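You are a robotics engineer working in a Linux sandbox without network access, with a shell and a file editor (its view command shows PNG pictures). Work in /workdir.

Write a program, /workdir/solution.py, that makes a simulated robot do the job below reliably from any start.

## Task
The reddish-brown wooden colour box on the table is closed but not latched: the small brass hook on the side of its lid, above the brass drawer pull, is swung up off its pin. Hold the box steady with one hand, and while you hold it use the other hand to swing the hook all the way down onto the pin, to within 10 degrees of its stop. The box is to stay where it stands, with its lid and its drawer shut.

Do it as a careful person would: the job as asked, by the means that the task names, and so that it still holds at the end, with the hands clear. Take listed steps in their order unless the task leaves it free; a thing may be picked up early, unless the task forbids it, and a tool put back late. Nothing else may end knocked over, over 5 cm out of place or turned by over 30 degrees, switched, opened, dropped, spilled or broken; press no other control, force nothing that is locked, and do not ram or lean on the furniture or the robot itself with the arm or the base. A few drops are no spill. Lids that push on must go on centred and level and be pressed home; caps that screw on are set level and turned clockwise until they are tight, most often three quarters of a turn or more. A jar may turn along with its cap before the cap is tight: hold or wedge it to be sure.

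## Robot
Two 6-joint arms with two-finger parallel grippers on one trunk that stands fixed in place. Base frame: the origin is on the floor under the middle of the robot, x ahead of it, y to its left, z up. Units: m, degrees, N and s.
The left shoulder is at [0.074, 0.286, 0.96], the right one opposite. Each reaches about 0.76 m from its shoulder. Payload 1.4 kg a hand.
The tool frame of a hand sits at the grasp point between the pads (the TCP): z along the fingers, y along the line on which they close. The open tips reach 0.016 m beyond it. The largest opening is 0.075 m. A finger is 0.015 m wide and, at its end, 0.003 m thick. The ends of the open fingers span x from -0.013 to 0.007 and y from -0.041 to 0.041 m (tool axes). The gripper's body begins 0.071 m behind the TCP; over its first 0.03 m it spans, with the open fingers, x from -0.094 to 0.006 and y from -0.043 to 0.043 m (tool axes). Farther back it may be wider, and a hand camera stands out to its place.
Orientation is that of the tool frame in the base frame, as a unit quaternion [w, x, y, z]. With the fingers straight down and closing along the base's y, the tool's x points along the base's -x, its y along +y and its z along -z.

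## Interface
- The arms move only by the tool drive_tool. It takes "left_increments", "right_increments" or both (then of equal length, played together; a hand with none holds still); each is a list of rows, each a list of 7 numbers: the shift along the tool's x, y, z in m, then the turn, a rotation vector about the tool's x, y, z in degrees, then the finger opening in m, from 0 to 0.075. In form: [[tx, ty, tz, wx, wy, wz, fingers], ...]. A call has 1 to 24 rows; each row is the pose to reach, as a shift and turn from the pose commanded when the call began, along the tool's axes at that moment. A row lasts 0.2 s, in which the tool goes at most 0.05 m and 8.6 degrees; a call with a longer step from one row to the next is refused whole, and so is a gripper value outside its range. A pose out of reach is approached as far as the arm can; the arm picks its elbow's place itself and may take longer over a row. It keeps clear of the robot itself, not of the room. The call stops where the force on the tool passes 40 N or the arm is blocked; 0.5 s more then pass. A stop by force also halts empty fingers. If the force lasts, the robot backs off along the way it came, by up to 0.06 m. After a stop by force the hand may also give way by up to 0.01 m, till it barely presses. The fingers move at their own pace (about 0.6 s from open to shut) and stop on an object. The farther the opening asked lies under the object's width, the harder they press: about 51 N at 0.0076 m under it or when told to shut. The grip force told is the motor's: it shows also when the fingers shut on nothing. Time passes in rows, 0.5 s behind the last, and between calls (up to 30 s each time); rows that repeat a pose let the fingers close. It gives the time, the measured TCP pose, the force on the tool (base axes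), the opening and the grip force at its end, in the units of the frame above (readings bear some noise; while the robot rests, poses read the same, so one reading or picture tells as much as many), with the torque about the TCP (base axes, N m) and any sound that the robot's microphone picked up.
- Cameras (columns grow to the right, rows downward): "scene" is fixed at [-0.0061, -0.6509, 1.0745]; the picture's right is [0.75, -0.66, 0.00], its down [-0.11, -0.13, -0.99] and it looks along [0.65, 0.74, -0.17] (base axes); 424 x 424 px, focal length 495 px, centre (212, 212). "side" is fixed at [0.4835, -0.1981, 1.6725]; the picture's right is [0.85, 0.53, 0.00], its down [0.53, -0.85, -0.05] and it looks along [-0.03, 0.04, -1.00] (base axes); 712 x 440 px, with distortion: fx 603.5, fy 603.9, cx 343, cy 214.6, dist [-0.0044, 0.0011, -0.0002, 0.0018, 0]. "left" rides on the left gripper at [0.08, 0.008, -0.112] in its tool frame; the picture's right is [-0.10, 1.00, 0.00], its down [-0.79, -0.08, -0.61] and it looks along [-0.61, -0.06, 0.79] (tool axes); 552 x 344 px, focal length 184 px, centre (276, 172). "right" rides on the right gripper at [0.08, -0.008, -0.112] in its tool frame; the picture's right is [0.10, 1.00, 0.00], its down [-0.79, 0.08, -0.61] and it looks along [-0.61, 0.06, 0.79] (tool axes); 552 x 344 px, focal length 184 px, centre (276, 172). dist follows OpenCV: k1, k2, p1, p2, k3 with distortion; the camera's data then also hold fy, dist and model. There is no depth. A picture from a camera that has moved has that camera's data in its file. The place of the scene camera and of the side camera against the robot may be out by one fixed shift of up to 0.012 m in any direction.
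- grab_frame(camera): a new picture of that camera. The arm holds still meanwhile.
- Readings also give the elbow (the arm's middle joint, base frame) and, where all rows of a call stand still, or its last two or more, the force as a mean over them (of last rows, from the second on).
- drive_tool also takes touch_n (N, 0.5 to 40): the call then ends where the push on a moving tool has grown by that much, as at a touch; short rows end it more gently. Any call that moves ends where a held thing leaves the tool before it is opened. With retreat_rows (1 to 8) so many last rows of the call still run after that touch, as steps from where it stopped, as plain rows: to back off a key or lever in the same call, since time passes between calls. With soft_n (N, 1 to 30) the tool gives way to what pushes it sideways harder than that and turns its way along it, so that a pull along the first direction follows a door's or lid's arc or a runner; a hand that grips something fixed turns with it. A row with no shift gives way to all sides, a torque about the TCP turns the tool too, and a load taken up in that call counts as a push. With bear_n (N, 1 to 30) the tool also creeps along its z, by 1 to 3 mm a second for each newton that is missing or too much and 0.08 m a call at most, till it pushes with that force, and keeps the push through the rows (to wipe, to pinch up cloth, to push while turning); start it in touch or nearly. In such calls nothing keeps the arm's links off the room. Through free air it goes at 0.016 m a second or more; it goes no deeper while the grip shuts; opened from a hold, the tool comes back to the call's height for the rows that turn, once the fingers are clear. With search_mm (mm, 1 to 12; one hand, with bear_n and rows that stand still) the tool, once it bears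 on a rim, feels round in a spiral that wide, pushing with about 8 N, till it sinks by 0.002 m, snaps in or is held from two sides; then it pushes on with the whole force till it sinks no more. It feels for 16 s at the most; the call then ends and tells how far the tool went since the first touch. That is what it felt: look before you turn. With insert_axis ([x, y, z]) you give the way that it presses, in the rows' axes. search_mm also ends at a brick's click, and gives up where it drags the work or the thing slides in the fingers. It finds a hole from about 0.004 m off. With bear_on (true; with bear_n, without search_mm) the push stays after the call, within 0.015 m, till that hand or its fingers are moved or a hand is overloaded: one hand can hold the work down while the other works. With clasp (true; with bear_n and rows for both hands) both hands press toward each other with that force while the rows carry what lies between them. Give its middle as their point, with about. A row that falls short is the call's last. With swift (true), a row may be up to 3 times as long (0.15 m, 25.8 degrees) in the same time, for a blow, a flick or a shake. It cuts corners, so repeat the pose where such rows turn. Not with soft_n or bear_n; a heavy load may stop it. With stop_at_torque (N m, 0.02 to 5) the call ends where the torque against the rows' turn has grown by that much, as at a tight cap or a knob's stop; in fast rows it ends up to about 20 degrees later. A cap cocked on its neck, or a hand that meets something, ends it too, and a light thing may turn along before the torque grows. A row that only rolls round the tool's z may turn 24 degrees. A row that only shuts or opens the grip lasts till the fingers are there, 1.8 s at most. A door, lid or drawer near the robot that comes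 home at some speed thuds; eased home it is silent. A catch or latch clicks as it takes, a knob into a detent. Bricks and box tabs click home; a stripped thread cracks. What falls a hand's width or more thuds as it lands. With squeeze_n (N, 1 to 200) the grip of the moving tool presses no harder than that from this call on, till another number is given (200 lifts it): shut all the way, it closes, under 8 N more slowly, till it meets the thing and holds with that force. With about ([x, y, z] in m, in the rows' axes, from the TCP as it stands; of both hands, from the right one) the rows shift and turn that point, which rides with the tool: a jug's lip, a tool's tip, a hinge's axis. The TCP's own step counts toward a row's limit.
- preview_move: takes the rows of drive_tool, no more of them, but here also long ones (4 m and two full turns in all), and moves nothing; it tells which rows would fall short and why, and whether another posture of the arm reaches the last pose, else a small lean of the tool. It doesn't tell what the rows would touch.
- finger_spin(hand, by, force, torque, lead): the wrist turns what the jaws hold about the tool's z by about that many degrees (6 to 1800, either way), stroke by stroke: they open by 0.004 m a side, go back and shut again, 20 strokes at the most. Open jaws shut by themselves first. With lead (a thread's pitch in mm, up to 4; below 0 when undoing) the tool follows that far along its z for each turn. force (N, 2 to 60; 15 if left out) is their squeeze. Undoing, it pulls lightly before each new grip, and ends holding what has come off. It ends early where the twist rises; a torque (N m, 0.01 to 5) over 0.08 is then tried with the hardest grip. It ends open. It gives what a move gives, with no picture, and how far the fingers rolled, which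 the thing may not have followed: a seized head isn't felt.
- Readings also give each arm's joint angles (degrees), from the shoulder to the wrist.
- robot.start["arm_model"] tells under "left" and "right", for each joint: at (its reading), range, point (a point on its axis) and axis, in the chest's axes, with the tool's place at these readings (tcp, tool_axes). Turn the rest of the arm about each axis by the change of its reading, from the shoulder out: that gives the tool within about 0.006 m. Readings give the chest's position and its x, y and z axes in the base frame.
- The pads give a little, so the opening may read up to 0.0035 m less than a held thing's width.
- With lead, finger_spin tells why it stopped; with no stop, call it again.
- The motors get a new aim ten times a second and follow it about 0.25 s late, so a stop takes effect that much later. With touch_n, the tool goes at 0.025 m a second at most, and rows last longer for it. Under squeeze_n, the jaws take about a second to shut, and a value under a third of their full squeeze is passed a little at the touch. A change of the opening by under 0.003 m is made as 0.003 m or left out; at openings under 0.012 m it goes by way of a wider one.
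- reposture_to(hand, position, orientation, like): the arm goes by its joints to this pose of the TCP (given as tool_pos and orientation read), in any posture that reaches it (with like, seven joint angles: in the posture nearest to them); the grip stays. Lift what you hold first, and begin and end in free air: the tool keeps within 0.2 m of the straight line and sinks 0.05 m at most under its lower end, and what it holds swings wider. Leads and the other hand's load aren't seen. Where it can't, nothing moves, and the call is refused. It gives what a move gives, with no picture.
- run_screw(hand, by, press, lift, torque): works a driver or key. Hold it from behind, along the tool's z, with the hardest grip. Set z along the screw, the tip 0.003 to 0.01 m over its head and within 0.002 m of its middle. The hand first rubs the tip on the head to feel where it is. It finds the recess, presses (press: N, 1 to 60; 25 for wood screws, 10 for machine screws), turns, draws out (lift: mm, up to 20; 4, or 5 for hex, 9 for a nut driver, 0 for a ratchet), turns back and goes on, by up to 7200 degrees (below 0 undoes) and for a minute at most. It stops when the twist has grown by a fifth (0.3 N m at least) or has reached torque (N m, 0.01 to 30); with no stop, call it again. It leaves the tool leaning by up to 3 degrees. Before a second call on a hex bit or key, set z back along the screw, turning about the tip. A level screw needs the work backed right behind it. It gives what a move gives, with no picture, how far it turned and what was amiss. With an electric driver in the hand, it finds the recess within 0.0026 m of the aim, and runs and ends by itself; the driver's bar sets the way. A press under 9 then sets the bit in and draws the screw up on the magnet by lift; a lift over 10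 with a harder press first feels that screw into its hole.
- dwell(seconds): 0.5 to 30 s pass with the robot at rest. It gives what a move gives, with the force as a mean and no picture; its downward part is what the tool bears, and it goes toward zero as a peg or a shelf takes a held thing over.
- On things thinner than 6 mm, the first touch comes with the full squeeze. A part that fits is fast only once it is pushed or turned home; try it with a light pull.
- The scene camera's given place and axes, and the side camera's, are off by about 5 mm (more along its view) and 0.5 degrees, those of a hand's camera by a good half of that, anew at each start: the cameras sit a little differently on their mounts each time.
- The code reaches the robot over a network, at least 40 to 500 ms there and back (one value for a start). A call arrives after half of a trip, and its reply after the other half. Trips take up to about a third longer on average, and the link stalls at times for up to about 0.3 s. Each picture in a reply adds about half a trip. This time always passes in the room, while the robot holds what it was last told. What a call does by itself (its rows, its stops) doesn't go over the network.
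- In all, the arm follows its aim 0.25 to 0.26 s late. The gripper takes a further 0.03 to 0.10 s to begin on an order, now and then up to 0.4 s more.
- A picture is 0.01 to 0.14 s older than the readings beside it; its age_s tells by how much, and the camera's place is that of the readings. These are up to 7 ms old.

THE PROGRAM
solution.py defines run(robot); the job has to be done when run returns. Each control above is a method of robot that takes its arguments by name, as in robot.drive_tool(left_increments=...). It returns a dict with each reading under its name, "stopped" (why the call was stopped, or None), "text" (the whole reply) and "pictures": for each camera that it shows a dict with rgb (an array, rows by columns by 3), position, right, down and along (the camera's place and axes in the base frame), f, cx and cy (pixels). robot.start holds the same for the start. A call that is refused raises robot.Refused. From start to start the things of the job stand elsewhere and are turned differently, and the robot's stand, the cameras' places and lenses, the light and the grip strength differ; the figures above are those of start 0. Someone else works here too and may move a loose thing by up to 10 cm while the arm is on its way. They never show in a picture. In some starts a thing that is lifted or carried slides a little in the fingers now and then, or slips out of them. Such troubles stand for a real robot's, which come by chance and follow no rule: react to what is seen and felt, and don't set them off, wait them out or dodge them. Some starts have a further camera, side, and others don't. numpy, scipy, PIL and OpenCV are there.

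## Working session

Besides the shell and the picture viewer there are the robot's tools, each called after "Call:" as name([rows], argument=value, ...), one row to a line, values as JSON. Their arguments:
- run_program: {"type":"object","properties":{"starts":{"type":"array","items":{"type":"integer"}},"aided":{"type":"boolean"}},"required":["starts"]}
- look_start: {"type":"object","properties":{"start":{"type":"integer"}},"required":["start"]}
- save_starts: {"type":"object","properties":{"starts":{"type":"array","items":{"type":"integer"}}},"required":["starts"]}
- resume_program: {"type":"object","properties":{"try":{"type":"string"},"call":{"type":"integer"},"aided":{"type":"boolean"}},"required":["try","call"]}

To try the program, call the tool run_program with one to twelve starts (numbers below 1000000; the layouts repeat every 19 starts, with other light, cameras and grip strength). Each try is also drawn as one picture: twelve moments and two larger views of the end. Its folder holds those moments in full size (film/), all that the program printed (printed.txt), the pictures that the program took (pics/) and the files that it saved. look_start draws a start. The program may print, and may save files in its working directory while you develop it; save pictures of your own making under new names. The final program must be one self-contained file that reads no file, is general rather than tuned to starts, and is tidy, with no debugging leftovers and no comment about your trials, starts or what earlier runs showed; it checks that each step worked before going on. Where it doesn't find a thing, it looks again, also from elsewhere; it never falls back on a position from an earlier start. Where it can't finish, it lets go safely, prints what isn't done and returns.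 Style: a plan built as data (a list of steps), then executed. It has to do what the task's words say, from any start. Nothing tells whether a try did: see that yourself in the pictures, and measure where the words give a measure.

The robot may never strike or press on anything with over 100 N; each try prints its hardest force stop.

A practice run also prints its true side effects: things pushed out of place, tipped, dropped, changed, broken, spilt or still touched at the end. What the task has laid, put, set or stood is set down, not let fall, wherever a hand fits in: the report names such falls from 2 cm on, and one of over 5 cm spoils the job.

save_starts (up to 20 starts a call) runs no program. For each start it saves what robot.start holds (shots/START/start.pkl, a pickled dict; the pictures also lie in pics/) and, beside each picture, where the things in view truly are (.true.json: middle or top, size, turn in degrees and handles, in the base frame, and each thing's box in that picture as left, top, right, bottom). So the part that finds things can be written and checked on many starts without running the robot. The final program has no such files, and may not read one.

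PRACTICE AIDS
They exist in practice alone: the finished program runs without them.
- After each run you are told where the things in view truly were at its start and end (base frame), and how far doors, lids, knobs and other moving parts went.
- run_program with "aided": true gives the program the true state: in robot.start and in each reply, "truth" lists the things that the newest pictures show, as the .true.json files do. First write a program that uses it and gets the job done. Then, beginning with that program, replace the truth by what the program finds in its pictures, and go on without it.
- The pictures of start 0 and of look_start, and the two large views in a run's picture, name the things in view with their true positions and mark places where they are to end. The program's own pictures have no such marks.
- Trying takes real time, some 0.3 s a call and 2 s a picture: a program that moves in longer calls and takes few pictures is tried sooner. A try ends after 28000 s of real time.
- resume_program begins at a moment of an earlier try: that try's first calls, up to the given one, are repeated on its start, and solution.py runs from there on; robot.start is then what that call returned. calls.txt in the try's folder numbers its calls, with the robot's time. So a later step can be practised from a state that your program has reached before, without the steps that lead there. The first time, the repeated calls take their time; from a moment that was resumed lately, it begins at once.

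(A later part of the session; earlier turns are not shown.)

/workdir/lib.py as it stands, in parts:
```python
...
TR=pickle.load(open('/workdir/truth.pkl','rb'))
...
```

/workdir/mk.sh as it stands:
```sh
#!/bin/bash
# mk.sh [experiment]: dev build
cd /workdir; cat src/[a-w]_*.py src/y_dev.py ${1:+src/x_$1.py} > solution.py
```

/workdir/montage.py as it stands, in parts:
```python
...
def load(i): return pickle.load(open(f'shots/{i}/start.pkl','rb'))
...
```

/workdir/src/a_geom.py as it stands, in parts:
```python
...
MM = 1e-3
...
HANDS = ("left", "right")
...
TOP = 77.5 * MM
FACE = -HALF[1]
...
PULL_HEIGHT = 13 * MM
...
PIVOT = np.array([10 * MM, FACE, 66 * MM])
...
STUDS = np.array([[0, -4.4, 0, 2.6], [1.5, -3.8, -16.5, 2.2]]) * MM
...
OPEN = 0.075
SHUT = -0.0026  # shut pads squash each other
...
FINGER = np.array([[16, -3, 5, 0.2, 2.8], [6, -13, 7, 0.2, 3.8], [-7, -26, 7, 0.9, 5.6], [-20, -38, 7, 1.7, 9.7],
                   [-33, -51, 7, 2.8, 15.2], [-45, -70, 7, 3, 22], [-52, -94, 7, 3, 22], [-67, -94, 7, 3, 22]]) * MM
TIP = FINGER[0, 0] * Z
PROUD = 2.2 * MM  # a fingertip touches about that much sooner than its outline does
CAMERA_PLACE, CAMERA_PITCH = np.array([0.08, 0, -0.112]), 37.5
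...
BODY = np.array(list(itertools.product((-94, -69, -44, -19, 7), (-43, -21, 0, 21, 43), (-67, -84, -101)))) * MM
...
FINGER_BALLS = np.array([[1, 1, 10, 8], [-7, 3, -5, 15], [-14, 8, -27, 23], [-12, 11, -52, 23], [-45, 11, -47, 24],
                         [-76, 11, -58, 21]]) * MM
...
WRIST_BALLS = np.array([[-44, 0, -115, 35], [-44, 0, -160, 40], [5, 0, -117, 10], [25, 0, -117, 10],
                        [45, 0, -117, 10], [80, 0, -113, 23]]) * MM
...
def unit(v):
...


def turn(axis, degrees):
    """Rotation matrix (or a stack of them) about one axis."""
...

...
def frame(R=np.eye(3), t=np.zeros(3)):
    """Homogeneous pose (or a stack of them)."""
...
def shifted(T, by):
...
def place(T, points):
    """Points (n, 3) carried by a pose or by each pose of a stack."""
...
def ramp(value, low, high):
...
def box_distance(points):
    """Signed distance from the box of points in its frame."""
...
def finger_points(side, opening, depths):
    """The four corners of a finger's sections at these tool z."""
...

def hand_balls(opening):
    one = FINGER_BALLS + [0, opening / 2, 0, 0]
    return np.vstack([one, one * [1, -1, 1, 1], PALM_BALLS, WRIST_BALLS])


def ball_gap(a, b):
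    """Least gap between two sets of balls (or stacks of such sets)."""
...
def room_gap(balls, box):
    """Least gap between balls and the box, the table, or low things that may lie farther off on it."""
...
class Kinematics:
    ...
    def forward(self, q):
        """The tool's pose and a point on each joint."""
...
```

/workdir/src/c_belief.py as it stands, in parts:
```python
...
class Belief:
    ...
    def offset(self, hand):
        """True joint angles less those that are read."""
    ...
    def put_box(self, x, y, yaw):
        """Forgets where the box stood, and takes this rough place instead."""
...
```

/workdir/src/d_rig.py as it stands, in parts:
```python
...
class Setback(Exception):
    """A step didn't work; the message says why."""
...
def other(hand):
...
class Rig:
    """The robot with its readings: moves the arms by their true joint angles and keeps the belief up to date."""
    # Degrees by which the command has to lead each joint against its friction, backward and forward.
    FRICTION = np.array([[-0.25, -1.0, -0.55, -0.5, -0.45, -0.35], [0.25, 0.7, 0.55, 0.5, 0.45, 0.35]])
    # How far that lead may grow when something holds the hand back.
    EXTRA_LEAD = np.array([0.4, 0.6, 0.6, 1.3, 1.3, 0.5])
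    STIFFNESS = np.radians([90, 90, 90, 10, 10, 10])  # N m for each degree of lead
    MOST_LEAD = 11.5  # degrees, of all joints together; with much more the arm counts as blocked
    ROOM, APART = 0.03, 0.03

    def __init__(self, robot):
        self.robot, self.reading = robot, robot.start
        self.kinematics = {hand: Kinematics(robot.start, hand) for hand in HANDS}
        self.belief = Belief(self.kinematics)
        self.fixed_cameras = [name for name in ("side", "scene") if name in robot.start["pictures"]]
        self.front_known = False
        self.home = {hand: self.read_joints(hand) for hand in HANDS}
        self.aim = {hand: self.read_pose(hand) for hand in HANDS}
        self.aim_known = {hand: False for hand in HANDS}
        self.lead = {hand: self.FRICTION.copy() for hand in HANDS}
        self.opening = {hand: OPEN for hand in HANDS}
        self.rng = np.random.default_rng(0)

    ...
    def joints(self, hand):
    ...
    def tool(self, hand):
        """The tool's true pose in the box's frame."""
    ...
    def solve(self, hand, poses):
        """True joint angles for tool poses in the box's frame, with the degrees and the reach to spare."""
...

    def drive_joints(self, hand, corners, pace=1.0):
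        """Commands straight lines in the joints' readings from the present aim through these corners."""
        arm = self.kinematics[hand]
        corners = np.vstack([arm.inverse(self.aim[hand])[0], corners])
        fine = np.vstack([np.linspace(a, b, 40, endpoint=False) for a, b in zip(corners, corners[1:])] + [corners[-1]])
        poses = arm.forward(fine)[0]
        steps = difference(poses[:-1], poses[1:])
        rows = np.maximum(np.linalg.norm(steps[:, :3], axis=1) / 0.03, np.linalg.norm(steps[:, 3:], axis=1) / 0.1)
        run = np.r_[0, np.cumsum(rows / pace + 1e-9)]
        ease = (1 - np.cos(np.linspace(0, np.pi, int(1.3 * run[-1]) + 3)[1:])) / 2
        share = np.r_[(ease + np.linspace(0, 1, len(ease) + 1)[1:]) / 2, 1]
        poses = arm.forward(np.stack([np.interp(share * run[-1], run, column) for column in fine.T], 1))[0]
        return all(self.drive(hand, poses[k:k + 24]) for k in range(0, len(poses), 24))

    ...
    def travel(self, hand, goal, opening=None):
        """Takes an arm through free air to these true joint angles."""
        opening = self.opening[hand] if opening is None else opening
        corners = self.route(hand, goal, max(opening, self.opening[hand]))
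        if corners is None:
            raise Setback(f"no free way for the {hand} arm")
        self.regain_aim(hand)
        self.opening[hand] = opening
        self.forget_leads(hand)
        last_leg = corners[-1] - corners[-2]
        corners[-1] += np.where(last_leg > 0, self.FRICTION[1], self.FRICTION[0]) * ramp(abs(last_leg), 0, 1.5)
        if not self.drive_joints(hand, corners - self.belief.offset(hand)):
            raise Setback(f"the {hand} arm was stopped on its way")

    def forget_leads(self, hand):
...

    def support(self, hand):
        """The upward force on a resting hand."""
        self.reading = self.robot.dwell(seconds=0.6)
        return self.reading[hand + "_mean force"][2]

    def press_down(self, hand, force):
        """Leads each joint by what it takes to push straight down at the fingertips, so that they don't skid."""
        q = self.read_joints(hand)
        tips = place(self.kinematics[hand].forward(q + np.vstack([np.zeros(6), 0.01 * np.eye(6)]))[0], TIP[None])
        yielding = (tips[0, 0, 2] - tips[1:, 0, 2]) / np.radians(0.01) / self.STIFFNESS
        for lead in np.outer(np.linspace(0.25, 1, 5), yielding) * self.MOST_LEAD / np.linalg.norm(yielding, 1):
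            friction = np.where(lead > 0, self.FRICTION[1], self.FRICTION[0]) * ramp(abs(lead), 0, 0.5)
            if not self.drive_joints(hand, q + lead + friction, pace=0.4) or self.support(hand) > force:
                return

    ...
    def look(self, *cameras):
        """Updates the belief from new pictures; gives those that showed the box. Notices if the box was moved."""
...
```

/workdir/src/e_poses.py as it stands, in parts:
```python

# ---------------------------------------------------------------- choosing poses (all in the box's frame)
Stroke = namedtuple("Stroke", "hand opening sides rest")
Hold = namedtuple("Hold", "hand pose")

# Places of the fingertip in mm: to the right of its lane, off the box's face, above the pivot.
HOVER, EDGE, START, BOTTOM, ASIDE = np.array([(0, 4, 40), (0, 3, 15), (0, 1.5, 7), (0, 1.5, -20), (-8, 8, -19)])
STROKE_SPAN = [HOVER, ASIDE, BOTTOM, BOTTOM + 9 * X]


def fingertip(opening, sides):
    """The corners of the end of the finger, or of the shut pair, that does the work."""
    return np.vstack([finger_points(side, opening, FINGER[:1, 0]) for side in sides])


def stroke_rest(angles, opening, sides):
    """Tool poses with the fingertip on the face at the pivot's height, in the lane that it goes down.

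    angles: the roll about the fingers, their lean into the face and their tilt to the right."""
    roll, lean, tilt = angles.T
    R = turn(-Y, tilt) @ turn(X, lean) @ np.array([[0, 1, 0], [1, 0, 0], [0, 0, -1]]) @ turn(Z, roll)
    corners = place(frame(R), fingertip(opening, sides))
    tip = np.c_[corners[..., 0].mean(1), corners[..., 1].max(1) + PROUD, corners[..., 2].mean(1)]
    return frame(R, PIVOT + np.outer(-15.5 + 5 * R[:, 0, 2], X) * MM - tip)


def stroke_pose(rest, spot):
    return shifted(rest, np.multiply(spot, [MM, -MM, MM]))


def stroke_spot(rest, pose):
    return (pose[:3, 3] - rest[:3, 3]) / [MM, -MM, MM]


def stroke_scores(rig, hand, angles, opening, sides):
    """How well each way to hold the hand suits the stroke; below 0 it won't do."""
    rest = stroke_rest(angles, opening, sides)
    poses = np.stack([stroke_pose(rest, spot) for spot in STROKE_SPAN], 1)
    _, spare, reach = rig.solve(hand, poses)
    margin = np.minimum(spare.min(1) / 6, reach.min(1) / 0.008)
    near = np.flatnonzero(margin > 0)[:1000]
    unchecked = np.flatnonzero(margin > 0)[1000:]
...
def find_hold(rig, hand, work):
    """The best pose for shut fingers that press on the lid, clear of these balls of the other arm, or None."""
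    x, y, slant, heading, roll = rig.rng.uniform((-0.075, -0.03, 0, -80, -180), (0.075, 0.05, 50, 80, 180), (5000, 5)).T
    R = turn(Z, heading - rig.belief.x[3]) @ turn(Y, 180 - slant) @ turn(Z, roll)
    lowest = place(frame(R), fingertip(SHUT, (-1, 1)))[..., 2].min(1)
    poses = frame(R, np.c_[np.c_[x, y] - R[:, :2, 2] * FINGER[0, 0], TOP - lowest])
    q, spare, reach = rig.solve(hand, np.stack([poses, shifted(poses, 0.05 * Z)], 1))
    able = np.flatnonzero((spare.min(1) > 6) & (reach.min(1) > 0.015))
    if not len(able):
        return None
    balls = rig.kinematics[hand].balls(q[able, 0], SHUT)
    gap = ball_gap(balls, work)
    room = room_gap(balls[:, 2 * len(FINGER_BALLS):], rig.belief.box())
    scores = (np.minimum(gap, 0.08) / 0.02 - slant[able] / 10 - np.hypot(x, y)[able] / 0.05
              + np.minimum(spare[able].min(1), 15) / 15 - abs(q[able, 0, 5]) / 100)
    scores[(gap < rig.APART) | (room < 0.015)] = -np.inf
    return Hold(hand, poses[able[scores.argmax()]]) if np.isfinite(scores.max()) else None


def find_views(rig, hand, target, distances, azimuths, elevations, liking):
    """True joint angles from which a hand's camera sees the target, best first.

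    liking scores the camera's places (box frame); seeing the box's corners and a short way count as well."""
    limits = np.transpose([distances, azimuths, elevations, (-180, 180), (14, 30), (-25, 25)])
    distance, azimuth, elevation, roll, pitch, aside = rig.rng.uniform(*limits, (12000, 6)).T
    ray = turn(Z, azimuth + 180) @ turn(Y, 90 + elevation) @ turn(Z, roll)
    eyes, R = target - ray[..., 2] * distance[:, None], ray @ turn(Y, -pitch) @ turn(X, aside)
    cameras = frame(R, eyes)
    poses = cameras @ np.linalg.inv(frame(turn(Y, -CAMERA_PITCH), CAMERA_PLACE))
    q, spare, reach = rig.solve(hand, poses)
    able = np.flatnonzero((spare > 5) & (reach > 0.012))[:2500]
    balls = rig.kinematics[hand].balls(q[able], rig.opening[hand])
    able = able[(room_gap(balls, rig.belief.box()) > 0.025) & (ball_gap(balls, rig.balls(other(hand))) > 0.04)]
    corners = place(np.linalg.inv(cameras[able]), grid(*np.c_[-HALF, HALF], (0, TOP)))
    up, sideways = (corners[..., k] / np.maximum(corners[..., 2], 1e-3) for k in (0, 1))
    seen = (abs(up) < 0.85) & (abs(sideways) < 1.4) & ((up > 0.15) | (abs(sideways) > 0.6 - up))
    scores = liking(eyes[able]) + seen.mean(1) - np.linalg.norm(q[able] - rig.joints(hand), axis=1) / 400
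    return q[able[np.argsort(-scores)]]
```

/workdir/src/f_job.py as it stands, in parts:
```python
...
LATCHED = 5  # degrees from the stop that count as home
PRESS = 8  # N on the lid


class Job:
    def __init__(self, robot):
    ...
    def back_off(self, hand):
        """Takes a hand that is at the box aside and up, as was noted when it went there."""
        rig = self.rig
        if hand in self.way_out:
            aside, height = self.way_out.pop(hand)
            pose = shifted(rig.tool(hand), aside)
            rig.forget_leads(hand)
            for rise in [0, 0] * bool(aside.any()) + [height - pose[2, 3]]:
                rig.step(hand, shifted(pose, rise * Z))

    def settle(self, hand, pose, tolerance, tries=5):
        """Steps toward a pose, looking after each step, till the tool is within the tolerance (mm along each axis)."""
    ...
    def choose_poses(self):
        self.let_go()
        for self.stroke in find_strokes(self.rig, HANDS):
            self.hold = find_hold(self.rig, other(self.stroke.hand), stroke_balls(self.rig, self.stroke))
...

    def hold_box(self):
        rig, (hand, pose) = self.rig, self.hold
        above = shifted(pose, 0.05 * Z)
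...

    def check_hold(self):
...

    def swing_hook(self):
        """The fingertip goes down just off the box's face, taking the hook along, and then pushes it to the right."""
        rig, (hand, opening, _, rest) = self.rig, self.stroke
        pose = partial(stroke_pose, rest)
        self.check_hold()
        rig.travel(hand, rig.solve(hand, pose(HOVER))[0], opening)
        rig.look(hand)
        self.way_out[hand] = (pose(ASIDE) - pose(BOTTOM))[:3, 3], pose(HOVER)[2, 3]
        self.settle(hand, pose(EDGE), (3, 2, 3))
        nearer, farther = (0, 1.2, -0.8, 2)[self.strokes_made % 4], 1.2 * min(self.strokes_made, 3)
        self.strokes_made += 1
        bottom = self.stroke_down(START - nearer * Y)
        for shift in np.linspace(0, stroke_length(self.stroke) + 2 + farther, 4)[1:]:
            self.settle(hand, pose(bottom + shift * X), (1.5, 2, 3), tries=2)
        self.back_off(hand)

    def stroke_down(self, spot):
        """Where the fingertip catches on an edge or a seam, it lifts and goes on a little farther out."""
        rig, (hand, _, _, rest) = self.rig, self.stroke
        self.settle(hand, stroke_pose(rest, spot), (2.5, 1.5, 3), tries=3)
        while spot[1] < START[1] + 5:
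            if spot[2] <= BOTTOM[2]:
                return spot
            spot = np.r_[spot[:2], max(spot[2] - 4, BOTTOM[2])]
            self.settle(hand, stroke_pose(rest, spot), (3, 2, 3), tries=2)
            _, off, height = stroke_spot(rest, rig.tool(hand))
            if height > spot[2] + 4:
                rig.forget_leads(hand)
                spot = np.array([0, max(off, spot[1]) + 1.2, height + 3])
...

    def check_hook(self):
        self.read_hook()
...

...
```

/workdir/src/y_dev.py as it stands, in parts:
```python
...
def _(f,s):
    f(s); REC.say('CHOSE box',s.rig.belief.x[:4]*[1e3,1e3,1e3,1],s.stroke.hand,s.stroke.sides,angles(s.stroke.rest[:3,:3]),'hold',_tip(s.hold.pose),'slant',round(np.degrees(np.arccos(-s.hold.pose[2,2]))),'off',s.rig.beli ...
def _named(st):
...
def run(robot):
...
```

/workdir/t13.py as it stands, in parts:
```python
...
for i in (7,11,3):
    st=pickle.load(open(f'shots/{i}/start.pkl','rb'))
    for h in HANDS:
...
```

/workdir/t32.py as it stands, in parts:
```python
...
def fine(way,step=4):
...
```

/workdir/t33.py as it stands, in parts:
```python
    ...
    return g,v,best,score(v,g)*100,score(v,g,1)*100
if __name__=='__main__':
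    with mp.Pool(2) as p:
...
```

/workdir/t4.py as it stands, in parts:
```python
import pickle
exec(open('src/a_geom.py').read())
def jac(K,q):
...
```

```bash
cd /workdir; mkdir -p old && cp -r src old/src_v1 && python3 - <<'E'
import re
s=open('src/d_rig.py').read()
a=s.index("    # Degrees by which the command has to lead"); b=s.index("    STIFFNESS =")
s=s[:a]+'''    # Degrees by which friction holds each joint back from its command, and by which the joint sags.
    FRICTION, SAG = np.array([0.25, 0.85, 0.5, 0.45, 0.4, 0.3]), np.array([0.04, 0.3, -0.05, -0.1, 0.08, 0.03])
    # A dying tremble of the command, about as wide as the friction, leaves each joint in the middle of that band.
    TREMBLE = np.outer([1.3, -1.2, 1.1, -1, 0.85, -0.7, 0.5, -0.3, 0], FRICTION)
    MOST_TRIM = np.array([3, 2, 5]) * MM
'''+s[b:]
s=s.replace("        self.lead = {hand: self.FRICTION.copy() for hand in HANDS}\n","        self.trim = {hand: np.zeros(3) for hand in HANDS}\n")
s=s.replace('''    def drive_joints(self, hand, corners, pace=1.0):
        """Commands straight lines in the joints' readings from the present aim through these corners."""''','''    def drive_joints(self, hand, corners, pace=1.0, ending=TREMBLE):
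        """Commands straight lines in the joints' readings from the present aim through these corners."""''')
s=s.replace('''        share = np.r_[(ease + np.linspace(0, 1, len(ease) + 1)[1:]) / 2, 1]
        poses = arm.forward(np.stack([np.interp(share * run[-1], run, column) for column in fine.T], 1))[0]
''','''        share = (ease + np.linspace(0, 1, len(ease) + 1)[1:]) / 2
        q = np.stack([np.interp(share * run[-1], run, column) for column in fine.T], 1)
        poses = arm.forward(np.vstack([q, q[-1] + ending]))[0]
''')
a=s.index("        self.opening[hand] = opening\n"); b=s.index("    def support(self, hand):")
s=s[:a]+'''        self.opening[hand], self.trim[hand] = opening, np.zeros(3)
        arrived = self.drive_joints(hand, corners - self.belief.offset(hand) - self.SAG)
        if not arrived or abs(self.joints(hand) - goal).max() > 4:
            self.aim_known[hand] = False
            raise Setback(f"the {hand} arm was stopped on its way")

    def step(self, hand, pose):
        """A short move to a pose in the box's frame. What it misses by trims the next one, within limits."""
        goal = self.solve(hand, shifted(pose, self.trim[hand]))[0] - self.belief.offset(hand) - self.SAG
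        if not self.drive_joints(hand, goal, pace=0.4):
            raise Setback(f"the {hand} arm was stopped near the box")
        miss = pose[:3, 3] - self.tool(hand)[:3, 3]
        self.trim[hand] = np.clip(self.trim[hand] + 0.5 * miss, -self.MOST_TRIM, self.MOST_TRIM)

'''+s[b:]
s=s.replace('''            friction = np.where(lead > 0, self.FRICTION[1], self.FRICTION[0]) * ramp(abs(lead), 0, 0.5)
            if not self.drive_joints(hand, q + lead + friction, pace=0.4) or self.support(hand) > force:
''','''            goal = q + lead + np.clip(2 * lead, -1, 1) * self.FRICTION - self.SAG
            if not self.drive_joints(hand, goal, pace=0.4, ending=np.zeros(6)) or self.support(hand) > force:
''')
open('src/d_rig.py','w').write(s)

s=open('src/a_geom.py').read()
s=s.replace('''def hand_balls(opening):''','''def finger_distance(points, opening):
    """Distance from the fingers of points in the tool frame."""
    x, y, z = np.moveaxis(points, -1, 0)
    far, near, inner, outer = (np.interp(-z, -FINGER[:, 0], FINGER[:, k]) for k in (1, 2, 3, 4))
    across = abs(y) - opening / 2
    beyond = np.stack([z - FINGER[0, 0], 0.7 * (far - x), x - near, across - outer, inner - across])
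    return np.linalg.norm(np.maximum(beyond, 0), axis=0)


def hand_balls(opening):''')
open('src/a_geom.py','w').write(s)

s=open('src/e_poses.py').read()
b=s.index("def find_views(")
s='''

# ---------------------------------------------------------------- choosing poses (all in the box's frame)
Stroke = namedtuple("Stroke", "score hand opening rest")
Hold = namedtuple("Hold", "score hand pose")

# Places of the fingertip in mm: to the right of the hook's pivot, off the box's face, above the pivot.
HOVER, EDGE, ASIDE = np.array([(-21, 5, 40), (-21, 3.5, 17), (-18, 10, -23)])
# Its way with the hook's thumb tab: down, then down to the right, then to the right against the stop.
WAY = np.vstack([np.linspace((-21, 2, 10), (-21, 2, -10), 6), np.linspace((-21, 2, -10), (-12.5, 2, -24), 5)[1:],
                 (-9, 2, -24)])
# Openings, the fingers that do the work, and how much that is liked.
GRIPS = [(SHUT, (-1, 1), 5), (OPEN, (-1,), 0), (OPEN, (1,), 0)]


def peaks(rng, score, limits, count):
    """Searches for that many separate peaks of a score within limits; gives the heights above 0 with their places."""
    low, high = np.transpose(limits)
    points, found = rng.uniform(low, high, (4000, len(low))), []
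    scores = score(points)
    for _ in range(count):
        best = points[scores.argmax()]
        scores[(abs(points - best) < (high - low) / 6).all(1)] = -np.inf
        for width in (0.05, 0.03, 0.015, 0.008):
            steps = np.vstack([0 * best, rng.normal(size=(80, len(best)))])
            around = np.clip(best + width * (high - low) * steps, low, high)
            near = score(around)
            best = around[near.argmax()]
        found += [(near.max(), best)] * int(near.max() > 0)
    return found


def rating(margin, liking):
    """Margins count first, up to twice what is asked for; below 0 a pose won't do."""
    return np.where(margin > 0.7, 10 + 10 * np.minimum(margin, 2) + liking, margin - 1)


def reach_margin(rig, hand, poses):
    """For each row of poses: how well the arm reaches them all, and the rows that are worth a closer check."""
    q, spare, reach = rig.solve(hand, poses)
    margin = np.minimum(spare.min(1) / 6, reach.min(1) / 0.01)
    able = np.flatnonzero(margin > 0)
    margin[able[800:]] = -1
    return q, margin, able[:800]


def fingertip(opening, sides):
    """The corners of the end of the finger, or of the shut pair, that does the work."""
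    return np.vstack([finger_points(side, opening, FINGER[:1, 0]) for side in sides])


def stroke_rest(angles, opening, sides):
    """Tool poses with the fingertip on the face by the hook's pivot, the farther ahead the more it is tilted.

    angles: the roll about the fingers, their lean into the face and their tilt to the right."""
    roll, lean, tilt = angles.T
    R = turn(-Y, tilt) @ turn(X, lean) @ np.array([[0, 1, 0], [1, 0, 0], [0, 0, -1]]) @ turn(Z, roll)
    corners = place(frame(R), fingertip(opening, sides))
    tip = np.c_[corners[..., 0].mean(1), corners[..., 1].max(1) + PROUD, corners[..., 2].mean(1)]
    return frame(R, PIVOT + np.outer(np.sin(np.radians(tilt)), (4.5, 0, 3)) * MM - tip)


def stroke_pose(rest, spot):
    return shifted(rest, np.multiply(spot, [MM, -MM, MM]))


def stroke_spot(rest, pose):
    return (pose[:3, 3] - rest[:3, 3]) / [MM, -MM, MM]


def stroke_scores(rig, hand, opening, sides, angles):
    """How well each way to hold the hand suits the stroke."""
    rest = stroke_rest(angles, opening, sides)
    poses = np.stack([stroke_pose(rest, spot) for spot in (HOVER, ASIDE, WAY[5], WAY[-1])], 1)
    _, margin, able = reach_margin(rig, hand, poses)
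    ease, close = np.minimum(margin, 4) / 2, poses[able, 2:]
    depths = np.r_[16:-10:-3, -11:-68:-4] * MM
    shape = np.vstack([finger_points(side, opening, depths) for side in (-1, 1)] + [BODY])
    lever = np.clip(np.linalg.norm(shape - fingertip(opening, sides).mean(0), axis=1), 0.005, 0.15)
    points, wrist = place(close, shape), place(close, WRIST_BALLS[:, :3])
    pull = np.linalg.norm(np.maximum(abs(points - [0, FACE, PULL_HEIGHT]) - [0.013, 0.012, 0.008], 0), axis=-1)
    boss = finger_distance(place(np.linalg.inv(close), PIVOT + STUDS[:1, :3]), opening) - STUDS[0, 3]
    gaps = [(box_distance(points) - PROUD) / lever / np.radians(2), pull / 0.004, boss / 0.002, points[..., 2] / 0.016,
            (box_distance(wrist) - WRIST_BALLS[:, 3]) / 0.004, (wrist[..., 2] - WRIST_BALLS[:, 3]) / 0.02]
    margin[able] = np.min([margin[able]] + [gap.min((1, 2)) for gap in gaps], 0)
    camera = place(poses[:, 1], CAMERA_PLACE[None])[:, 0] - PIVOT
    roll, lean, tilt = angles.T
    return rating(margin, np.minimum(-camera[:, 1], 0.06) / 0.04 + np.minimum(camera[:, 2], 0.05) / 0.1 + ease
                  + abs(np.sin(np.radians(roll))) - np.maximum(lean - 28, 0) / 15 - abs(tilt - 10) / 50)


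def find_strokes(rig):
    """Ways to make the stroke, best first."""
    found = []
    for hand, (opening, sides, liking) in itertools.product(HANDS, GRIPS):
        scores = partial(stroke_scores, rig, hand, opening, sides)
        for score, angles in peaks(rig.rng, scores, [(-180, 180), (-2, 50), (-85, 85)], 4):
            found.append(Stroke(score + liking, hand, opening, stroke_rest(angles[None], opening, sides)[0]))
    return sorted(found, reverse=True, key=lambda stroke: stroke.score)


def hold_poses(rig, settings):
    """Tool poses with the shut fingertips on the lid. settings: their x and y, their slant, its heading, the roll."""
    x, y, slant, heading, roll = settings.T
    R = turn(Z, heading - rig.belief.x[3]) @ turn(Y, 180 - slant) @ turn(Z, roll)
    lowest = place(frame(R), fingertip(SHUT, (-1, 1)))[..., 2].min(1)
    return frame(R, np.c_[np.c_[x, y] - R[:, :2, 2] * FINGER[0, 0], TOP - lowest])


def find_hold(rig, stroke):
    """The best pose for the other hand to press on the lid, clear of the stroke, or None."""
    hand, box = other(stroke.hand), rig.belief.box()
    q = rig.solve(stroke.hand, np.array([stroke_pose(stroke.rest, spot) for spot in (HOVER, WAY[-1])]))[0]
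    work = rig.kinematics[stroke.hand].balls(q, stroke.opening).reshape(-1, 4)

    def scores(settings):
        poses = hold_poses(rig, settings)
        q, margin, able = reach_margin(rig, hand, np.stack([poses, shifted(poses, 0.05 * Z)], 1))
        balls, gap = rig.kinematics[hand].balls(q[able, 0], SHUT), np.zeros(len(poses))
        gap[able] = ball_gap(balls, work)
        room = room_gap(balls[:, 2 * len(FINGER_BALLS):], box)
        margin[able] = np.min([margin[able], gap[able] / 0.028, room / 0.012], 0)
        x, y, slant = settings.T[:3]
        return rating(margin, np.minimum(gap, 0.08) / 0.03 - slant / 10 - np.hypot(x, y) / 0.05 - abs(q[:, 0, 5]) / 100)

    found = peaks(rig.rng, scores, [(-0.085, 0.085), (-0.045, 0.055), (0, 52), (-80, 80), (-180, 180)], 3)
    if found:
        score, settings = max(found, key=lambda peak: peak[0])
        return Hold(score, hand, hold_poses(rig, settings[None])[0])
    return None


'''+s[b:]
open('src/e_poses.py','w').write(s)

s=open('src/f_job.py').read()
s=s.replace("            rig.forget_leads(hand)\n            for rise in [0, 0] * bool(aside.any()) + [height - pose[2, 3]]:","            rig.trim[hand] = np.zeros(3)\n            for rise in [0] * bool(aside.any()) + [height - pose[2, 3]]:")
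a=s.index("        for self.stroke in find_strokes"); b=s.index("    def hold_box")
s=s[:a]+'''        pairs = [(stroke, find_hold(self.rig, stroke)) for stroke in find_strokes(self.rig)[:10]]
        pairs = [pair for pair in pairs if pair[1]]
        if not pairs:
            raise Setback("the hook is out of reach")
        self.stroke, self.hold = max(pairs, key=lambda pair: pair[0].score + pair[1].score)

'''+s[b:]
s=s.replace("rig, (hand, pose) = self.rig, self.hold","rig, (_, hand, pose) = self.rig, self.hold")
a=s.index("    def swing_hook"); b=s.index("    def check_hook")
s=s[:a]+'''    def swing_hook(self):
        """The fingertip goes just off the box's face and takes the hook along by its tab.

        Where it catches on an edge or a seam, it lifts and goes on a little farther out."""
        rig, (_, hand, opening, rest) = self.rig, self.stroke
        pose = partial(stroke_pose, rest)
        self.check_hold()
        rig.travel(hand, rig.solve(hand, pose(HOVER))[0], opening)
        rig.look(hand)
        self.way_out[hand] = (pose(ASIDE) - pose(WAY[-1]))[:3, 3], pose(HOVER)[2, 3]
        if not self.settle(hand, pose(EDGE), (3, 1.5, 4), tries=5):
            raise Setback("the fingertip is not seen above the hook")
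        way = WAY + SECOND_TRIES[self.strokes_made % len(SECOND_TRIES)]
        self.strokes_made += 1
        k = 0
        while k < len(way):
            self.settle(hand, pose(way[k]), (2, 1.5, 3.5), tries=2)
            _, off, height = stroke_spot(rest, rig.tool(hand))
            if height > max(way[k, 2] + 5.5, CATCHES):
                way[:, 1] = max(off, way[k, 1]) + 1
                if way[k, 1] > 7:
                    raise Setback("the fingertip keeps catching on the box")
                rig.trim[hand], k = np.zeros(3), max(0, np.sum(way[:, 2] > height + 1) - 1)
            else:
                k += 1
        self.back_off(hand)

'''+s[b:]
s=s.replace("PRESS = 8  # N on the lid\n","""PRESS = 8  # N on the lid
CATCHES = -11  # mm above the pivot; lower down the fingertip has passed the seams
SECOND_TRIES = [(0, 0, 0), (2, -1.2, 1), (2, -0.5, -1.5), (3.5, -2, 0)]  # shifts of its way, stroke by stroke (mm)
""")
open('src/f_job.py','w').write(s)

s=open('src/y_dev.py').read()
s=s.replace("s.stroke.hand,s.stroke.sides,","s.stroke.hand,'open' if s.stroke.opening>0 else 'shut','%.0f+%.0f'%(s.stroke.score,s.hold.score),")
open('src/y_dev.py','w').write(s)
E
cat > t16.py <<'E'
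from lib import *
import time, multiprocessing as mp
class Fake:
    def __init__(s,st): s.start=st
def angles(R):
    z=R[:,2]; lean=np.degrees(np.arcsin(z[1])); tilt=np.degrees(np.arctan2(z[0],-z[2])); M=(turn(-Y,tilt)@turn(X,lean)@np.array([[0,1,0],[1,0,0],[0,0,-1]])).T@R
    return np.round([np.degrees(np.arctan2(M[1,0],M[0,0])),lean,tilt])
def job(a):
    i,seed,sh=a
    st=pickle.load(open(f'shots/{i}/start.pkl','rb')); J=Job(Fake(st)); J.let_go=lambda:None; rig=J.rig; rig.rng=np.random.default_rng(seed); d=np.random.default_rng(seed+100*i).uniform(-1,1,3)*[sh,sh,sh*200]
    rig.belief.put_box(TR[i][0]+d[0],TR[i][1]+d[1],TR[i][3]+d[2]); t=time.time(); s=f'{i} {(rig.belief.x[[0,1,3]]*[100,100,1]).round()}'
    try: J.choose_poses()
    except Setback: return s+' NONE'
    sk,H=J.stroke,J.hold; q=rig.solve(H.hand,H.pose)[0]; qs,sp,re=rig.solve(sk.hand,np.array([stroke_pose(sk.rest,x) for x in (HOVER,WAY[-1])]))
    gap=ball_gap(rig.kinematics[H.hand].balls(q,SHUT),rig.kinematics[sk.hand].balls(qs,sk.opening).reshape(-1,4))
    return s+f' {sk.score:.0f}+{H.score:.0f} {sk.hand} {"open" if sk.opening>0 else "shut"} {angles(sk.rest[:3,:3])} sp {sp.min():.0f} re {re.min()*1e3:.0f} hold {place(H.pose,np.array([[0,0,.016]]))[0,:2].round(3)*1e3} slant {np.degrees(np.arccos(-H.pose[2,2])):.0f} gap {gap*1e3:.0f} %.1fs'%(time.time()-t)
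if __name__=='__main__':
    with mp.Pool(2) as p:
        for r in p.map(job,[(i,k,float(sys.argv[3]) if len(sys.argv)>3 else 0) for i in eval(sys.argv[1]) for k in range(int(sys.argv[2]))]): print(r)
E
OMP_NUM_THREADS=1 python3 t16.py "range(19)" 1;  OMP_NUM_THREADS=1 python3 t16.py "[1,5,8]" 3
```

```text
0 [ 57. -14. -52.] 40+27 right shut [-91.  27.  10.] sp 61 re 153 hold [-83.   3.] slant 34 gap 80 11.0s
1 [ 71.  -7. -47.] 40+25 right shut [-79.  28.  24.] sp 52 re 41 hold [-85.  -7.] slant 50 gap 59 6.9s
2 [ 61.   8. -45.] 40+29 right shut [-89.  27.  10.] sp 45 re 40 hold [-85.  22.] slant 21 gap 82 10.2s
3 [65.  6. 30.] 35+29 right shut [-27.  18.  68.] sp 40 re 23 hold [-28.  44.] slant 20 gap 80 8.2s
4 [ 64. -12. -22.] 40+27 right shut [-82.  28.  17.] sp 45 re 41 hold [-85.  31.] slant 42 gap 105 7.3s
5 [ 72.  -6. -95.] 39+26 left shut [113.  43.  13.] sp 24 re 40 hold [ 70. -20.] slant 51 gap 72 7.4s
6 [ 59. -16. -59.] 40+27 right shut [-91.  27.  10.] sp 56 re 147 hold [-83.  22.] slant 44 gap 80 10.7s
7 [64. -4. 56.] 20+27 right open [-52.   3.  67.] sp 35 re 11 hold [49. 55.] slant 32 gap 70 2.8s
8 [ 68. -11. -89.] 39+27 left shut [128.  40.  22.] sp 25 re 40 hold [ 84. -19.] slant 39 gap 76 8.4s
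9 [  63.   -8. -100.] 40+28 left shut [111.  31.   9.] sp 24 re 52 hold [ 83. -32.] slant 26 gap 69 12.8s
10 [61. 10. -4.] 39+29 right shut [-80.  28.  34.] sp 57 re 40 hold [-56.  13.] slant 18 gap 80 10.4s
11 [54. -9. 80.] 23+28 right open [-54.   3.  64.] sp 26 re 14 hold [85. 55.] slant 15 gap 79 3.6s
12 [62. -2.  9.] 39+28 right shut [-83.  26.  39.] sp 57 re 41 hold [-76.  42.] slant 15 gap 86 7.7s
13 [ 59.  -7. -35.] 40+28 right shut [-95.  29.  11.] sp 58 re 99 hold [-85.  -3.] slant 25 gap 81 11.3s
14 [ 57.   6. 169.] 39+29 left shut [ 88.  24. -30.] sp 48 re 40 hold [59. 49.] slant 12 gap 91 9.7s
15 [ 61.  -7. -67.] 40+27 right shut [-90.  27.  10.] sp 33 re 117 hold [-50.  23.] slant 46 gap 80 10.2s
16 [  64.    8. -112.] 40+27 left shut [88. 28. 10.] sp 31 re 93 hold [73.  4.] slant 45 gap 80 8.9s
17 [ 59. -22. -52.] 40+26 right shut [-85.  23.  10.] sp 56 re 130 hold [-83.  16.] slant 50 gap 81 7.2s
18 [  63.  -10. -113.] 40+28 left shut [101.  30.   9.] sp 26 re 40 hold [ 85. -15.] slant 26 gap 80 10.0s
1 [ 71.  -7. -47.] 40+25 right shut [-79.  28.  24.] sp 52 re 41 hold [-85.  -7.] slant 50 gap 59 7.4s
1 [ 71.  -7. -47.] 40+26 right shut [-78.  34.  13.] sp 49 re 40 hold [-83.  -2.] slant 52 gap 80 7.7s
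1 [ 71.  -7. -47.] 40+25 right shut [-80.  28.  24.] sp 54 re 41 hold [-85.  12.] slant 52 gap 75 7.2s
5 [ 72.  -6. -95.] 39+26 left shut [113.  43.  13.] sp 24 re 40 hold [ 70. -20.] slant 51 gap 72 7.6s
5 [ 72.  -6. -95.] 39+26 left shut [113.  44.  10.] sp 26 re 40 hold [ 84. -20.] slant 51 gap 80 8.6s
5 [ 72.  -6. -95.] 39+26 left shut [115.  40.  19.] sp 24 re 40 hold [ 82. -24.] slant 49 gap 78 7.6s
8 [ 68. -11. -89.] 39+27 left shut [128.  40.  22.] sp 25 re 40 hold [ 84. -19.] slant 39 gap 76 10.2s
8 [ 68. -11. -89.] 39+27 left shut [125.  44.  16.] sp 24 re 40 hold [ 78. -18.] slant 44 gap 80 8.6s
8 [ 68. -11. -89.] 39+26 left shut [127.  41.  21.] sp 24 re 40 hold [ 70. -20.] slant 47 gap 79 7.7s
```

```bash
cd /workdir; python3 - <<'E'
s=open('src/e_poses.py').read()
s=s.replace('''        margin[able] = np.min([margin[able], gap[able] / 0.028, room / 0.012], 0)
''','''        rise = unit(fingers @ np.swapaxes(poses[able, :3, :3], 1, 2))[..., 2].min(1)
        margin[able] = np.min([margin[able], gap[able] / 0.028, room / 0.012, rise / 0.1], 0)
''')
s=s.replace('''.reshape(-1, 4)

    def scores(settings):''','''.reshape(-1, 4)
    fingers = np.vstack([finger_points(side, SHUT, FINGER[2:, 0]) for side in (-1, 1)]) - TIP

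    def scores(settings):''')
s=s.replace("return rating(margin, np.minimum(gap, 0.08) / 0.03 - slant / 10 - np.hypot(x, y) / 0.05 - abs(q[:, 0, 5]) / 100)","return rating(margin, -slant / 10 - (np.hypot(x, y) / 0.06) ** 2 - abs(q[:, 0, 5]) / 100)")
s=s.replace('''        balls, gap = rig.kinematics[hand].balls(q[able, 0], SHUT), np.zeros(len(poses))
        gap[able] = ball_gap(balls, work)
''','''        balls = rig.kinematics[hand].balls(q[able, 0], SHUT)
''').replace("gap[able] / 0.028","ball_gap(balls, work) / 0.03")
open('src/e_poses.py','w').write(s)
E
OMP_NUM_THREADS=1 python3 t16.py "range(19)" 2 0.05 | cut -c1-120
```

```text
0 [ 59. -16. -61.] 40+24 right shut [-91.  27.  10.] sp 53 re 156 hold [-49. -11.] slant 48 gap 63 10.6s
0 [ 57.  -9. -59.] 40+26 right shut [-89.  27.  10.] sp 44 re 152 hold [-42.  -5.] slant 39 gap 61 11.0s
1 [ 75.  -6. -51.] 39+19 right shut [-59.  38.  11.] sp 25 re 40 hold [-85. -23.] slant 52 gap 51 8.7s
1 [ 76.  -8. -41.] 39+17 right shut [-80.  28.  43.] sp 55 re 40 hold [-85.  30.] slant 52 gap 45 5.9s
2 [ 63.  10. -54.] 40+26 right shut [-82.  30.  10.] sp 27 re 41 hold [-39.  15.] slant 34 gap 61 16.1s
2 [ 66.   8. -45.] 40+26 right shut [-68.  33.  11.] sp 26 re 40 hold [-48.   2.] slant 38 gap 63 8.9s
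3 [67.  6. 28.] 35+26 right shut [-24.  11.  70.] sp 41 re 31 hold [-22.  31.] slant 39 gap 75 6.7s
3 [64.  3. 27.] 37+26 right shut [-46.  16.  61.] sp 49 re 40 hold [-21.  24.] slant 25 gap 70 8.6s
4 [ 61. -11. -13.] 40+25 right shut [-84.  27.  17.] sp 42 re 40 hold [-58.  24.] slant 29 gap 62 8.2s
4 [ 66. -13. -31.] 40+24 right shut [-82.  28.  14.] sp 46 re 40 hold [-55.   7.] slant 50 gap 61 7.5s
5 [ 72.  -2. -92.] 39+23 left shut [113.  40.  13.] sp 24 re 40 hold [ 81. -23.] slant 52 gap 61 12.4s
5 [ 77.  -5. -97.] 38+17 left shut [-44.  43.  40.] sp 25 re 41 hold [ 84. -45.] slant 52 gap 49 9.0s
6 [ 57. -21. -52.] 40+24 right shut [-89.  28.  10.] sp 64 re 166 hold [-54.   4.] slant 50 gap 61 10.5s
6 [ 63. -21. -55.] 40+22 right shut [-89.  26.  10.] sp 57 re 109 hold [-81.  -8.] slant 52 gap 62 7.0s
7 [62. -7. 64.] 19+25 right open [-53.   1.  67.] sp 35 re 12 hold [38. 55.] slant 30 gap 60 2.2s
7 [69.  0. 61.] NONE
8 [ 66. -16. -90.] 38+25 left shut [134.  43.  29.] sp 24 re 40 hold [ 55. -13.] slant 38 gap 61 8.2s
8 [ 64. -13. -94.] 39+26 left shut [123.  38.  12.] sp 24 re 40 hold [47.  6.] slant 37 gap 60 8.4s
9 [ 58. -13. -92.] 39+27 left shut [-75.  33.  18.] sp 55 re 41 hold [58. 10.] slant 14 gap 60 10.5s
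9 [  65.   -4. -103.] 40+25 left shut [105.  29.  10.] sp 25 re 54 hold [ 42. -19.] slant 43 gap 61 8.3s
10 [61. 11. -4.] 39+27 right shut [-78.  28.  36.] sp 57 re 41 hold [-39.  15.] slant 21 gap 65 10.1s
10 [ 62.   5. -10.] 40+26 right shut [-79.  28.  28.] sp 57 re 42 hold [-42.  21.] slant 29 gap 62 10.2s
11 [ 51. -11.  84.] 24+26 right open [-54.   3.  65.] sp 23 re 16 hold [44. 55.] slant 12 gap 60 3.2s
11 [ 58. -13.  86.] NONE
12 [63. -6. 13.] 39+25 right shut [-84.  25.  42.] sp 56 re 40 hold [-20.  30.] slant 32 gap 79 7.5s
12 [62. -5.  4.] 39+26 right shut [-84.  24.  32.] sp 52 re 39 hold [-18.  24.] slant 30 gap 62 7.4s
13 [ 63. -11. -27.] 40+25 right shut [-90.  28.  10.] sp 41 re 41 hold [-42.   9.] slant 48 gap 61 7.4s
13 [ 54.  -3. -41.] 40+27 right shut [-88.  26.  10.] sp 56 re 137 hold [-41.   6.] slant 25 gap 61 11.5s
14 [ 56.  11. 159.] 39+26 left shut [ 89.  22. -34.] sp 46 re 42 hold [17. 35.] slant 25 gap 88 7.8s
14 [ 60.   4. 164.] 39+26 left shut [ 90.  22. -41.] sp 58 re 41 hold [35. 40.] slant 19 gap 74 8.9s
15 [ 56. -11. -68.] 40+25 right shut [-88.  26.  10.] sp 33 re 166 hold [-44.  22.] slant 41 gap 62 10.3s
15 [ 58.  -2. -70.] 40+26 right shut [-91.  28.  10.] sp 24 re 124 hold [-55.  24.] slant 32 gap 61 11.7s
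16 [  62.   13. -117.] 40+24 left shut [93. 27. 10.] sp 47 re 94 hold [52.  4.] slant 49 gap 67 9.9s
16 [  61.   10. -107.] 40+24 left shut [88. 27. 10.] sp 27 re 130 hold [38. 18.] slant 49 gap 60 9.6s
17 [ 55. -20. -51.] 40+25 right shut [-89.  28.  10.] sp 59 re 182 hold [-39.   9.] slant 49 gap 60 9.8s
17 [ 58. -24. -49.] 40+23 right shut [-89.  26.  10.] sp 58 re 136 hold [-74.  -0.] slant 52 gap 66 7.2s
18 [  63.  -10. -113.] 40+26 left shut [99. 30. 10.] sp 24 re 40 hold [37. -5.] slant 34 gap 60 9.0s
18 [  65.  -14. -120.] 39+26 left shut [94. 39. 10.] sp 24 re 40 hold [38.  7.] slant 33 gap 61 8.3s
```

```bash
cd /workdir; sed -i 's/np.where(margin > 0.7, 10/np.where(margin > 0.4, 10/' src/e_poses.py; ./mk.sh; python3 -c "import ast;ast.parse(open('solution.py').read())"
```

```text
(no output)
```

Call:
run_program(starts=[3,7,1,11,5,14], aided=true)

```text
start 3: the program ran to its end; ended at 188 s after 89 calls; force stops 0; side effects: none; picture: runs/017_start3/film.png
truly, at the start (base frame, m): mahogany colour box middle [0.653, 0.054, 0.789], turned 30.0 degrees; brass hook middle [0.686, -0.014, 0.825], turned to 80.0 degrees (shut 0.0, open 80.0)
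truly, at the end (base frame, m): mahogany colour box middle [0.653, 0.054, 0.789], turned 30.0 degrees; brass hook middle [0.697, -0.007, 0.812], turned to -0.0 degrees (shut 0.0, open 80.0)
truly, parts that move: brass hook turns from 0 (shut) to 80 (open) degrees: 80 at the start, -0 to 80 on the way, -0 at the end; colour box lid turns from 0 (shut) to 100 (open) degrees: -0 at the start, -0 to -0 on the way, -0 at the end; colour box drawer slides from 0 (shut) to 110 (open) mm: 0 at the start, 0 to 0 on the way, 0 at the end; brass drawer pull turns from 0 (shut) to 85 (open) degrees: 0.1 at the start, 0.1 to 1.2 on the way, 1.2 at the end; pen drawer slides from 0 (shut) to 320 (open) mm: 0 at the start, 0 to 0 on the way, 0 at the end; right ribbon tab turns from 0 (shut) to 50 (open) degrees: -1 at the start, -1 to -1 on the way, -1 at the end
Done: the hook is seen 0 degrees from its stop.

start 7: the program ran to its end; ended at 316 s after 135 calls; force stops 0; side effects: none; picture: runs/017_start7/film.png
truly, at the start (base frame, m): mahogany colour box middle [0.646, -0.045, 0.789], turned 56.0 degrees; brass hook middle [0.705, -0.092, 0.825], turned to 80.0 degrees (shut 0.0, open 80.0); colour box lid middle [0.644, -0.044, 0.832], turned to -0.0 degrees (shut 0.0, open 100.0); colour box drawer middle [0.659, -0.054, 0.771], slid to 0.0 (shut 0.0, open 0.11)
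truly, at the end (base frame, m): mahogany colour box middle [0.646, -0.045, 0.789], turned 56.0 degrees; brass hook middle [0.712, -0.082, 0.812], turned to 5.2 degrees (shut 0.0, open 80.0); colour box lid middle [0.644, -0.044, 0.832], turned to -0.0 degrees (shut 0.0, open 100.0); colour box drawer middle [0.659, -0.054, 0.771], slid to 0.0 (shut 0.0, open 0.11)
truly, parts that move: brass hook turns from 0 (shut) to 80 (open) degrees: 80 at the start, -0 to 80 on the way, 5.2 at the end; colour box lid turns from 0 (shut) to 100 (open) degrees: -0 at the start, -0 to -0 on the way, -0 at the end; colour box drawer slides from 0 (shut) to 110 (open) mm: 0 at the start, 0 to 0 on the way, 0 at the end; brass drawer pull turns from 0 (shut) to 85 (open) degrees: 0.1 at the start, 0.1 to 2.5 on the way, 2.5 at the end; left ribbon tab turns from 0 (shut) to 50 (open) degrees: -0 at the start, -0 to -0 on the way, -0 at the end
check the hook: the hook stands 9 degrees from its stop
Done: the hook is seen 4 degrees from its stop.

start 1: the program ran to its end; ended at 213 s after 108 calls; force stops 0; side effects: none; picture: runs/017_start1/film.png
truly, at the start (base frame, m): mahogany colour box middle [0.713, -0.068, 0.789], turned -47.0 degrees; brass drawer pull middle [0.655, -0.122, 0.779], turned to 0.1 degrees (shut 0.0, open 85.0)
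truly, at the end (base frame, m): mahogany colour box middle [0.714, -0.067, 0.789], turned -47.0 degrees; brass drawer pull middle [0.656, -0.122, 0.779], turned to 1.4 degrees (shut 0.0, open 85.0)
truly, parts that move: brass drawer pull turns from 0 (shut) to 85 (open) degrees: 0.1 at the start, 0.1 to 1.4 on the way, 1.4 at the end; colour box lid turns from 0 (shut) to 100 (open) degrees: -0 at the start, -0 to -0 on the way, -0 at the end; colour box drawer slides from 0 (shut) to 110 (open) mm: 0 at the start, 0 to 0 on the way, 0 at the end; right ribbon tab turns from 0 (shut) to 50 (open) degrees: -1 at the start, -1 to -1 on the way, -1 at the end; supply drawer slides from 0 (shut) to 320 (open) mm: 0 at the start, 0 to 0 on the way, 0 at the end; brass hook turns from 0 (shut) to 80 (open) degrees: 80 at the start, -0 to 80 on the way, -0 at the end
Done: the hook is seen 0 degrees from its stop.

start 11: the program ran to its end; ended at 407 s after 200 calls; force stops 0; side effects: none; picture: runs/017_start11/film.png
truly, at the start (base frame, m): mahogany colour box middle [0.54, -0.087, 0.789], turned 80.0 degrees; brass hook middle [0.613, -0.104, 0.825], turned to 80.0 degrees (shut 0.0, open 80.0); colour box lid middle [0.538, -0.086, 0.832], turned to -0.0 degrees (shut 0.0, open 100.0); colour box drawer middle [0.556, -0.089, 0.771], slid to 0.0 (shut 0.0, open 0.11); brass drawer pull middle [0.618, -0.101, 0.779], turned to 0.1 degrees (shut 0.0, open 85.0)
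truly, at the end (base frame, m): mahogany colour box middle [0.539, -0.086, 0.789], turned 80.0 degrees; brass hook middle [0.615, -0.092, 0.812], turned to 0.3 degrees (shut 0.0, open 80.0); colour box lid middle [0.537, -0.086, 0.832], turned to -0.0 degrees (shut 0.0, open 100.0); colour box drawer middle [0.555, -0.089, 0.771], slid to 0.0 (shut 0.0, open 0.11); brass drawer pull middle [0.617, -0.101, 0.779], turned to 3.4 degrees (shut 0.0, open 85.0)
truly, parts that move: brass hook turns from 0 (shut) to 80 (open) degrees: 80 at the start, 0 to 80 on the way, 0.3 at the end; colour box lid turns from 0 (shut) to 100 (open) degrees: -0 at the start, -0 to -0 on the way, -0 at the end; colour box drawer slides from 0 (shut) to 110 (open) mm: 0 at the start, 0 to 0 on the way, 0 at the end; brass drawer pull turns from 0 (shut) to 85 (open) degrees: 0.1 at the start, 0.1 to 3.4 on the way, 3.4 at the end; pen drawer slides from 0 (shut) to 320 (open) mm: 0 at the start, 0 to 0 on the way, 0 at the end
check the hook: the hook stands 42 degrees from its stop
check the hook: the right hand has no place to look from
Done: the hook is seen 0 degrees from its stop.

start 5: the program ran to its end; ended at 202 s after 102 calls; force stops 0; side effects: none; picture: runs/017_start5/film.png
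truly, at the start (base frame, m): mahogany colour box middle [0.716, -0.059, 0.789], turned -95.0 degrees; brass hook middle [0.641, -0.047, 0.825], turned to 80.0 degrees (shut 0.0, open 80.0); brass drawer pull middle [0.637, -0.051, 0.779], turned to 0.1 degrees (shut 0.0, open 85.0)
truly, at the end (base frame, m): mahogany colour box middle [0.716, -0.059, 0.789], turned -95.0 degrees; brass hook middle [0.641, -0.06, 0.812], turned to -0.0 degrees (shut 0.0, open 80.0); brass drawer pull middle [0.638, -0.051, 0.779], turned to 1.4 degrees (shut 0.0, open 85.0)
truly, parts that move: brass hook turns from 0 (shut) to 80 (open) degrees: 80 at the start, -0 to 80 on the way, -0 at the end; brass drawer pull turns from 0 (shut) to 85 (open) degrees: 0.1 at the start, 0.1 to 1.4 on the way, 1.4 at the end; colour box lid turns from 0 (shut) to 100 (open) degrees: -0 at the start, -0 to -0 on the way, -0 at the end; colour box drawer slides from 0 (shut) to 110 (open) mm: 0 at the start, 0 to 0 on the way, 0 at the end; left ribbon tab turns from 0 (shut) to 50 (open) degrees: -0 at the start, -0 to -0 on the way, -0 at the end; right ribbon tab turns from 0 (shut) to 50 (open) degrees: -1 at the start, -1 to -1 on the way, -1 at the end
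Done: the hook is seen 0 degrees from its stop.

start 14: the program ran to its end; ended at 193 s after 91 calls; force stops 0; side effects: none; picture: runs/017_start14/film.png
truly, at the start (base frame, m): mahogany colour box middle [0.57, 0.065, 0.789], turned 169.0 degrees; brass hook middle [0.589, 0.138, 0.825], turned to 80.0 degrees (shut 0.0, open 80.0); colour box lid middle [0.57, 0.063, 0.832], turned to -0.0 degrees (shut 0.0, open 100.0); brass drawer pull middle [0.585, 0.143, 0.779], turned to 0.1 degrees (shut 0.0, open 85.0); colour box drawer middle [0.573, 0.081, 0.771], slid to 0.0 (shut 0.0, open 0.11)
truly, at the end (base frame, m): mahogany colour box middle [0.57, 0.065, 0.789], turned 169.0 degrees; brass hook middle [0.576, 0.14, 0.812], turned to -0.0 degrees (shut 0.0, open 80.0); colour box lid middle [0.57, 0.063, 0.832], turned to -0.0 degrees (shut 0.0, open 100.0); brass drawer pull middle [0.585, 0.143, 0.779], turned to 1.2 degrees (shut 0.0, open 85.0); colour box drawer middle [0.573, 0.081, 0.771], slid to 0.0 (shut 0.0, open 0.11)
truly, parts that move: brass hook turns from 0 (shut) to 80 (open) degrees: 80 at the start, -0 to 80 on the way, -0 at the end; colour box lid turns from 0 (shut) to 100 (open) degrees: -0 at the start, -0 to -0 on the way, -0 at the end; brass drawer pull turns from 0 (shut) to 85 (open) degrees: 0.1 at the start, 0.1 to 1.2 on the way, 1.2 at the end; colour box drawer slides from 0 (shut) to 110 (open) mm: 0 at the start, 0 to 0 on the way, 0 at the end; pen drawer slides from 0 (shut) to 320 (open) mm: 0 at the start, 0 to 0 on the way, 0 at the end; left ribbon tab turns from 0 (shut) to 50 (open) degrees: -0 at the start, -0 to -0 on the way, -0 at the end
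Done: the hook is seen 0 degrees from its stop.
```

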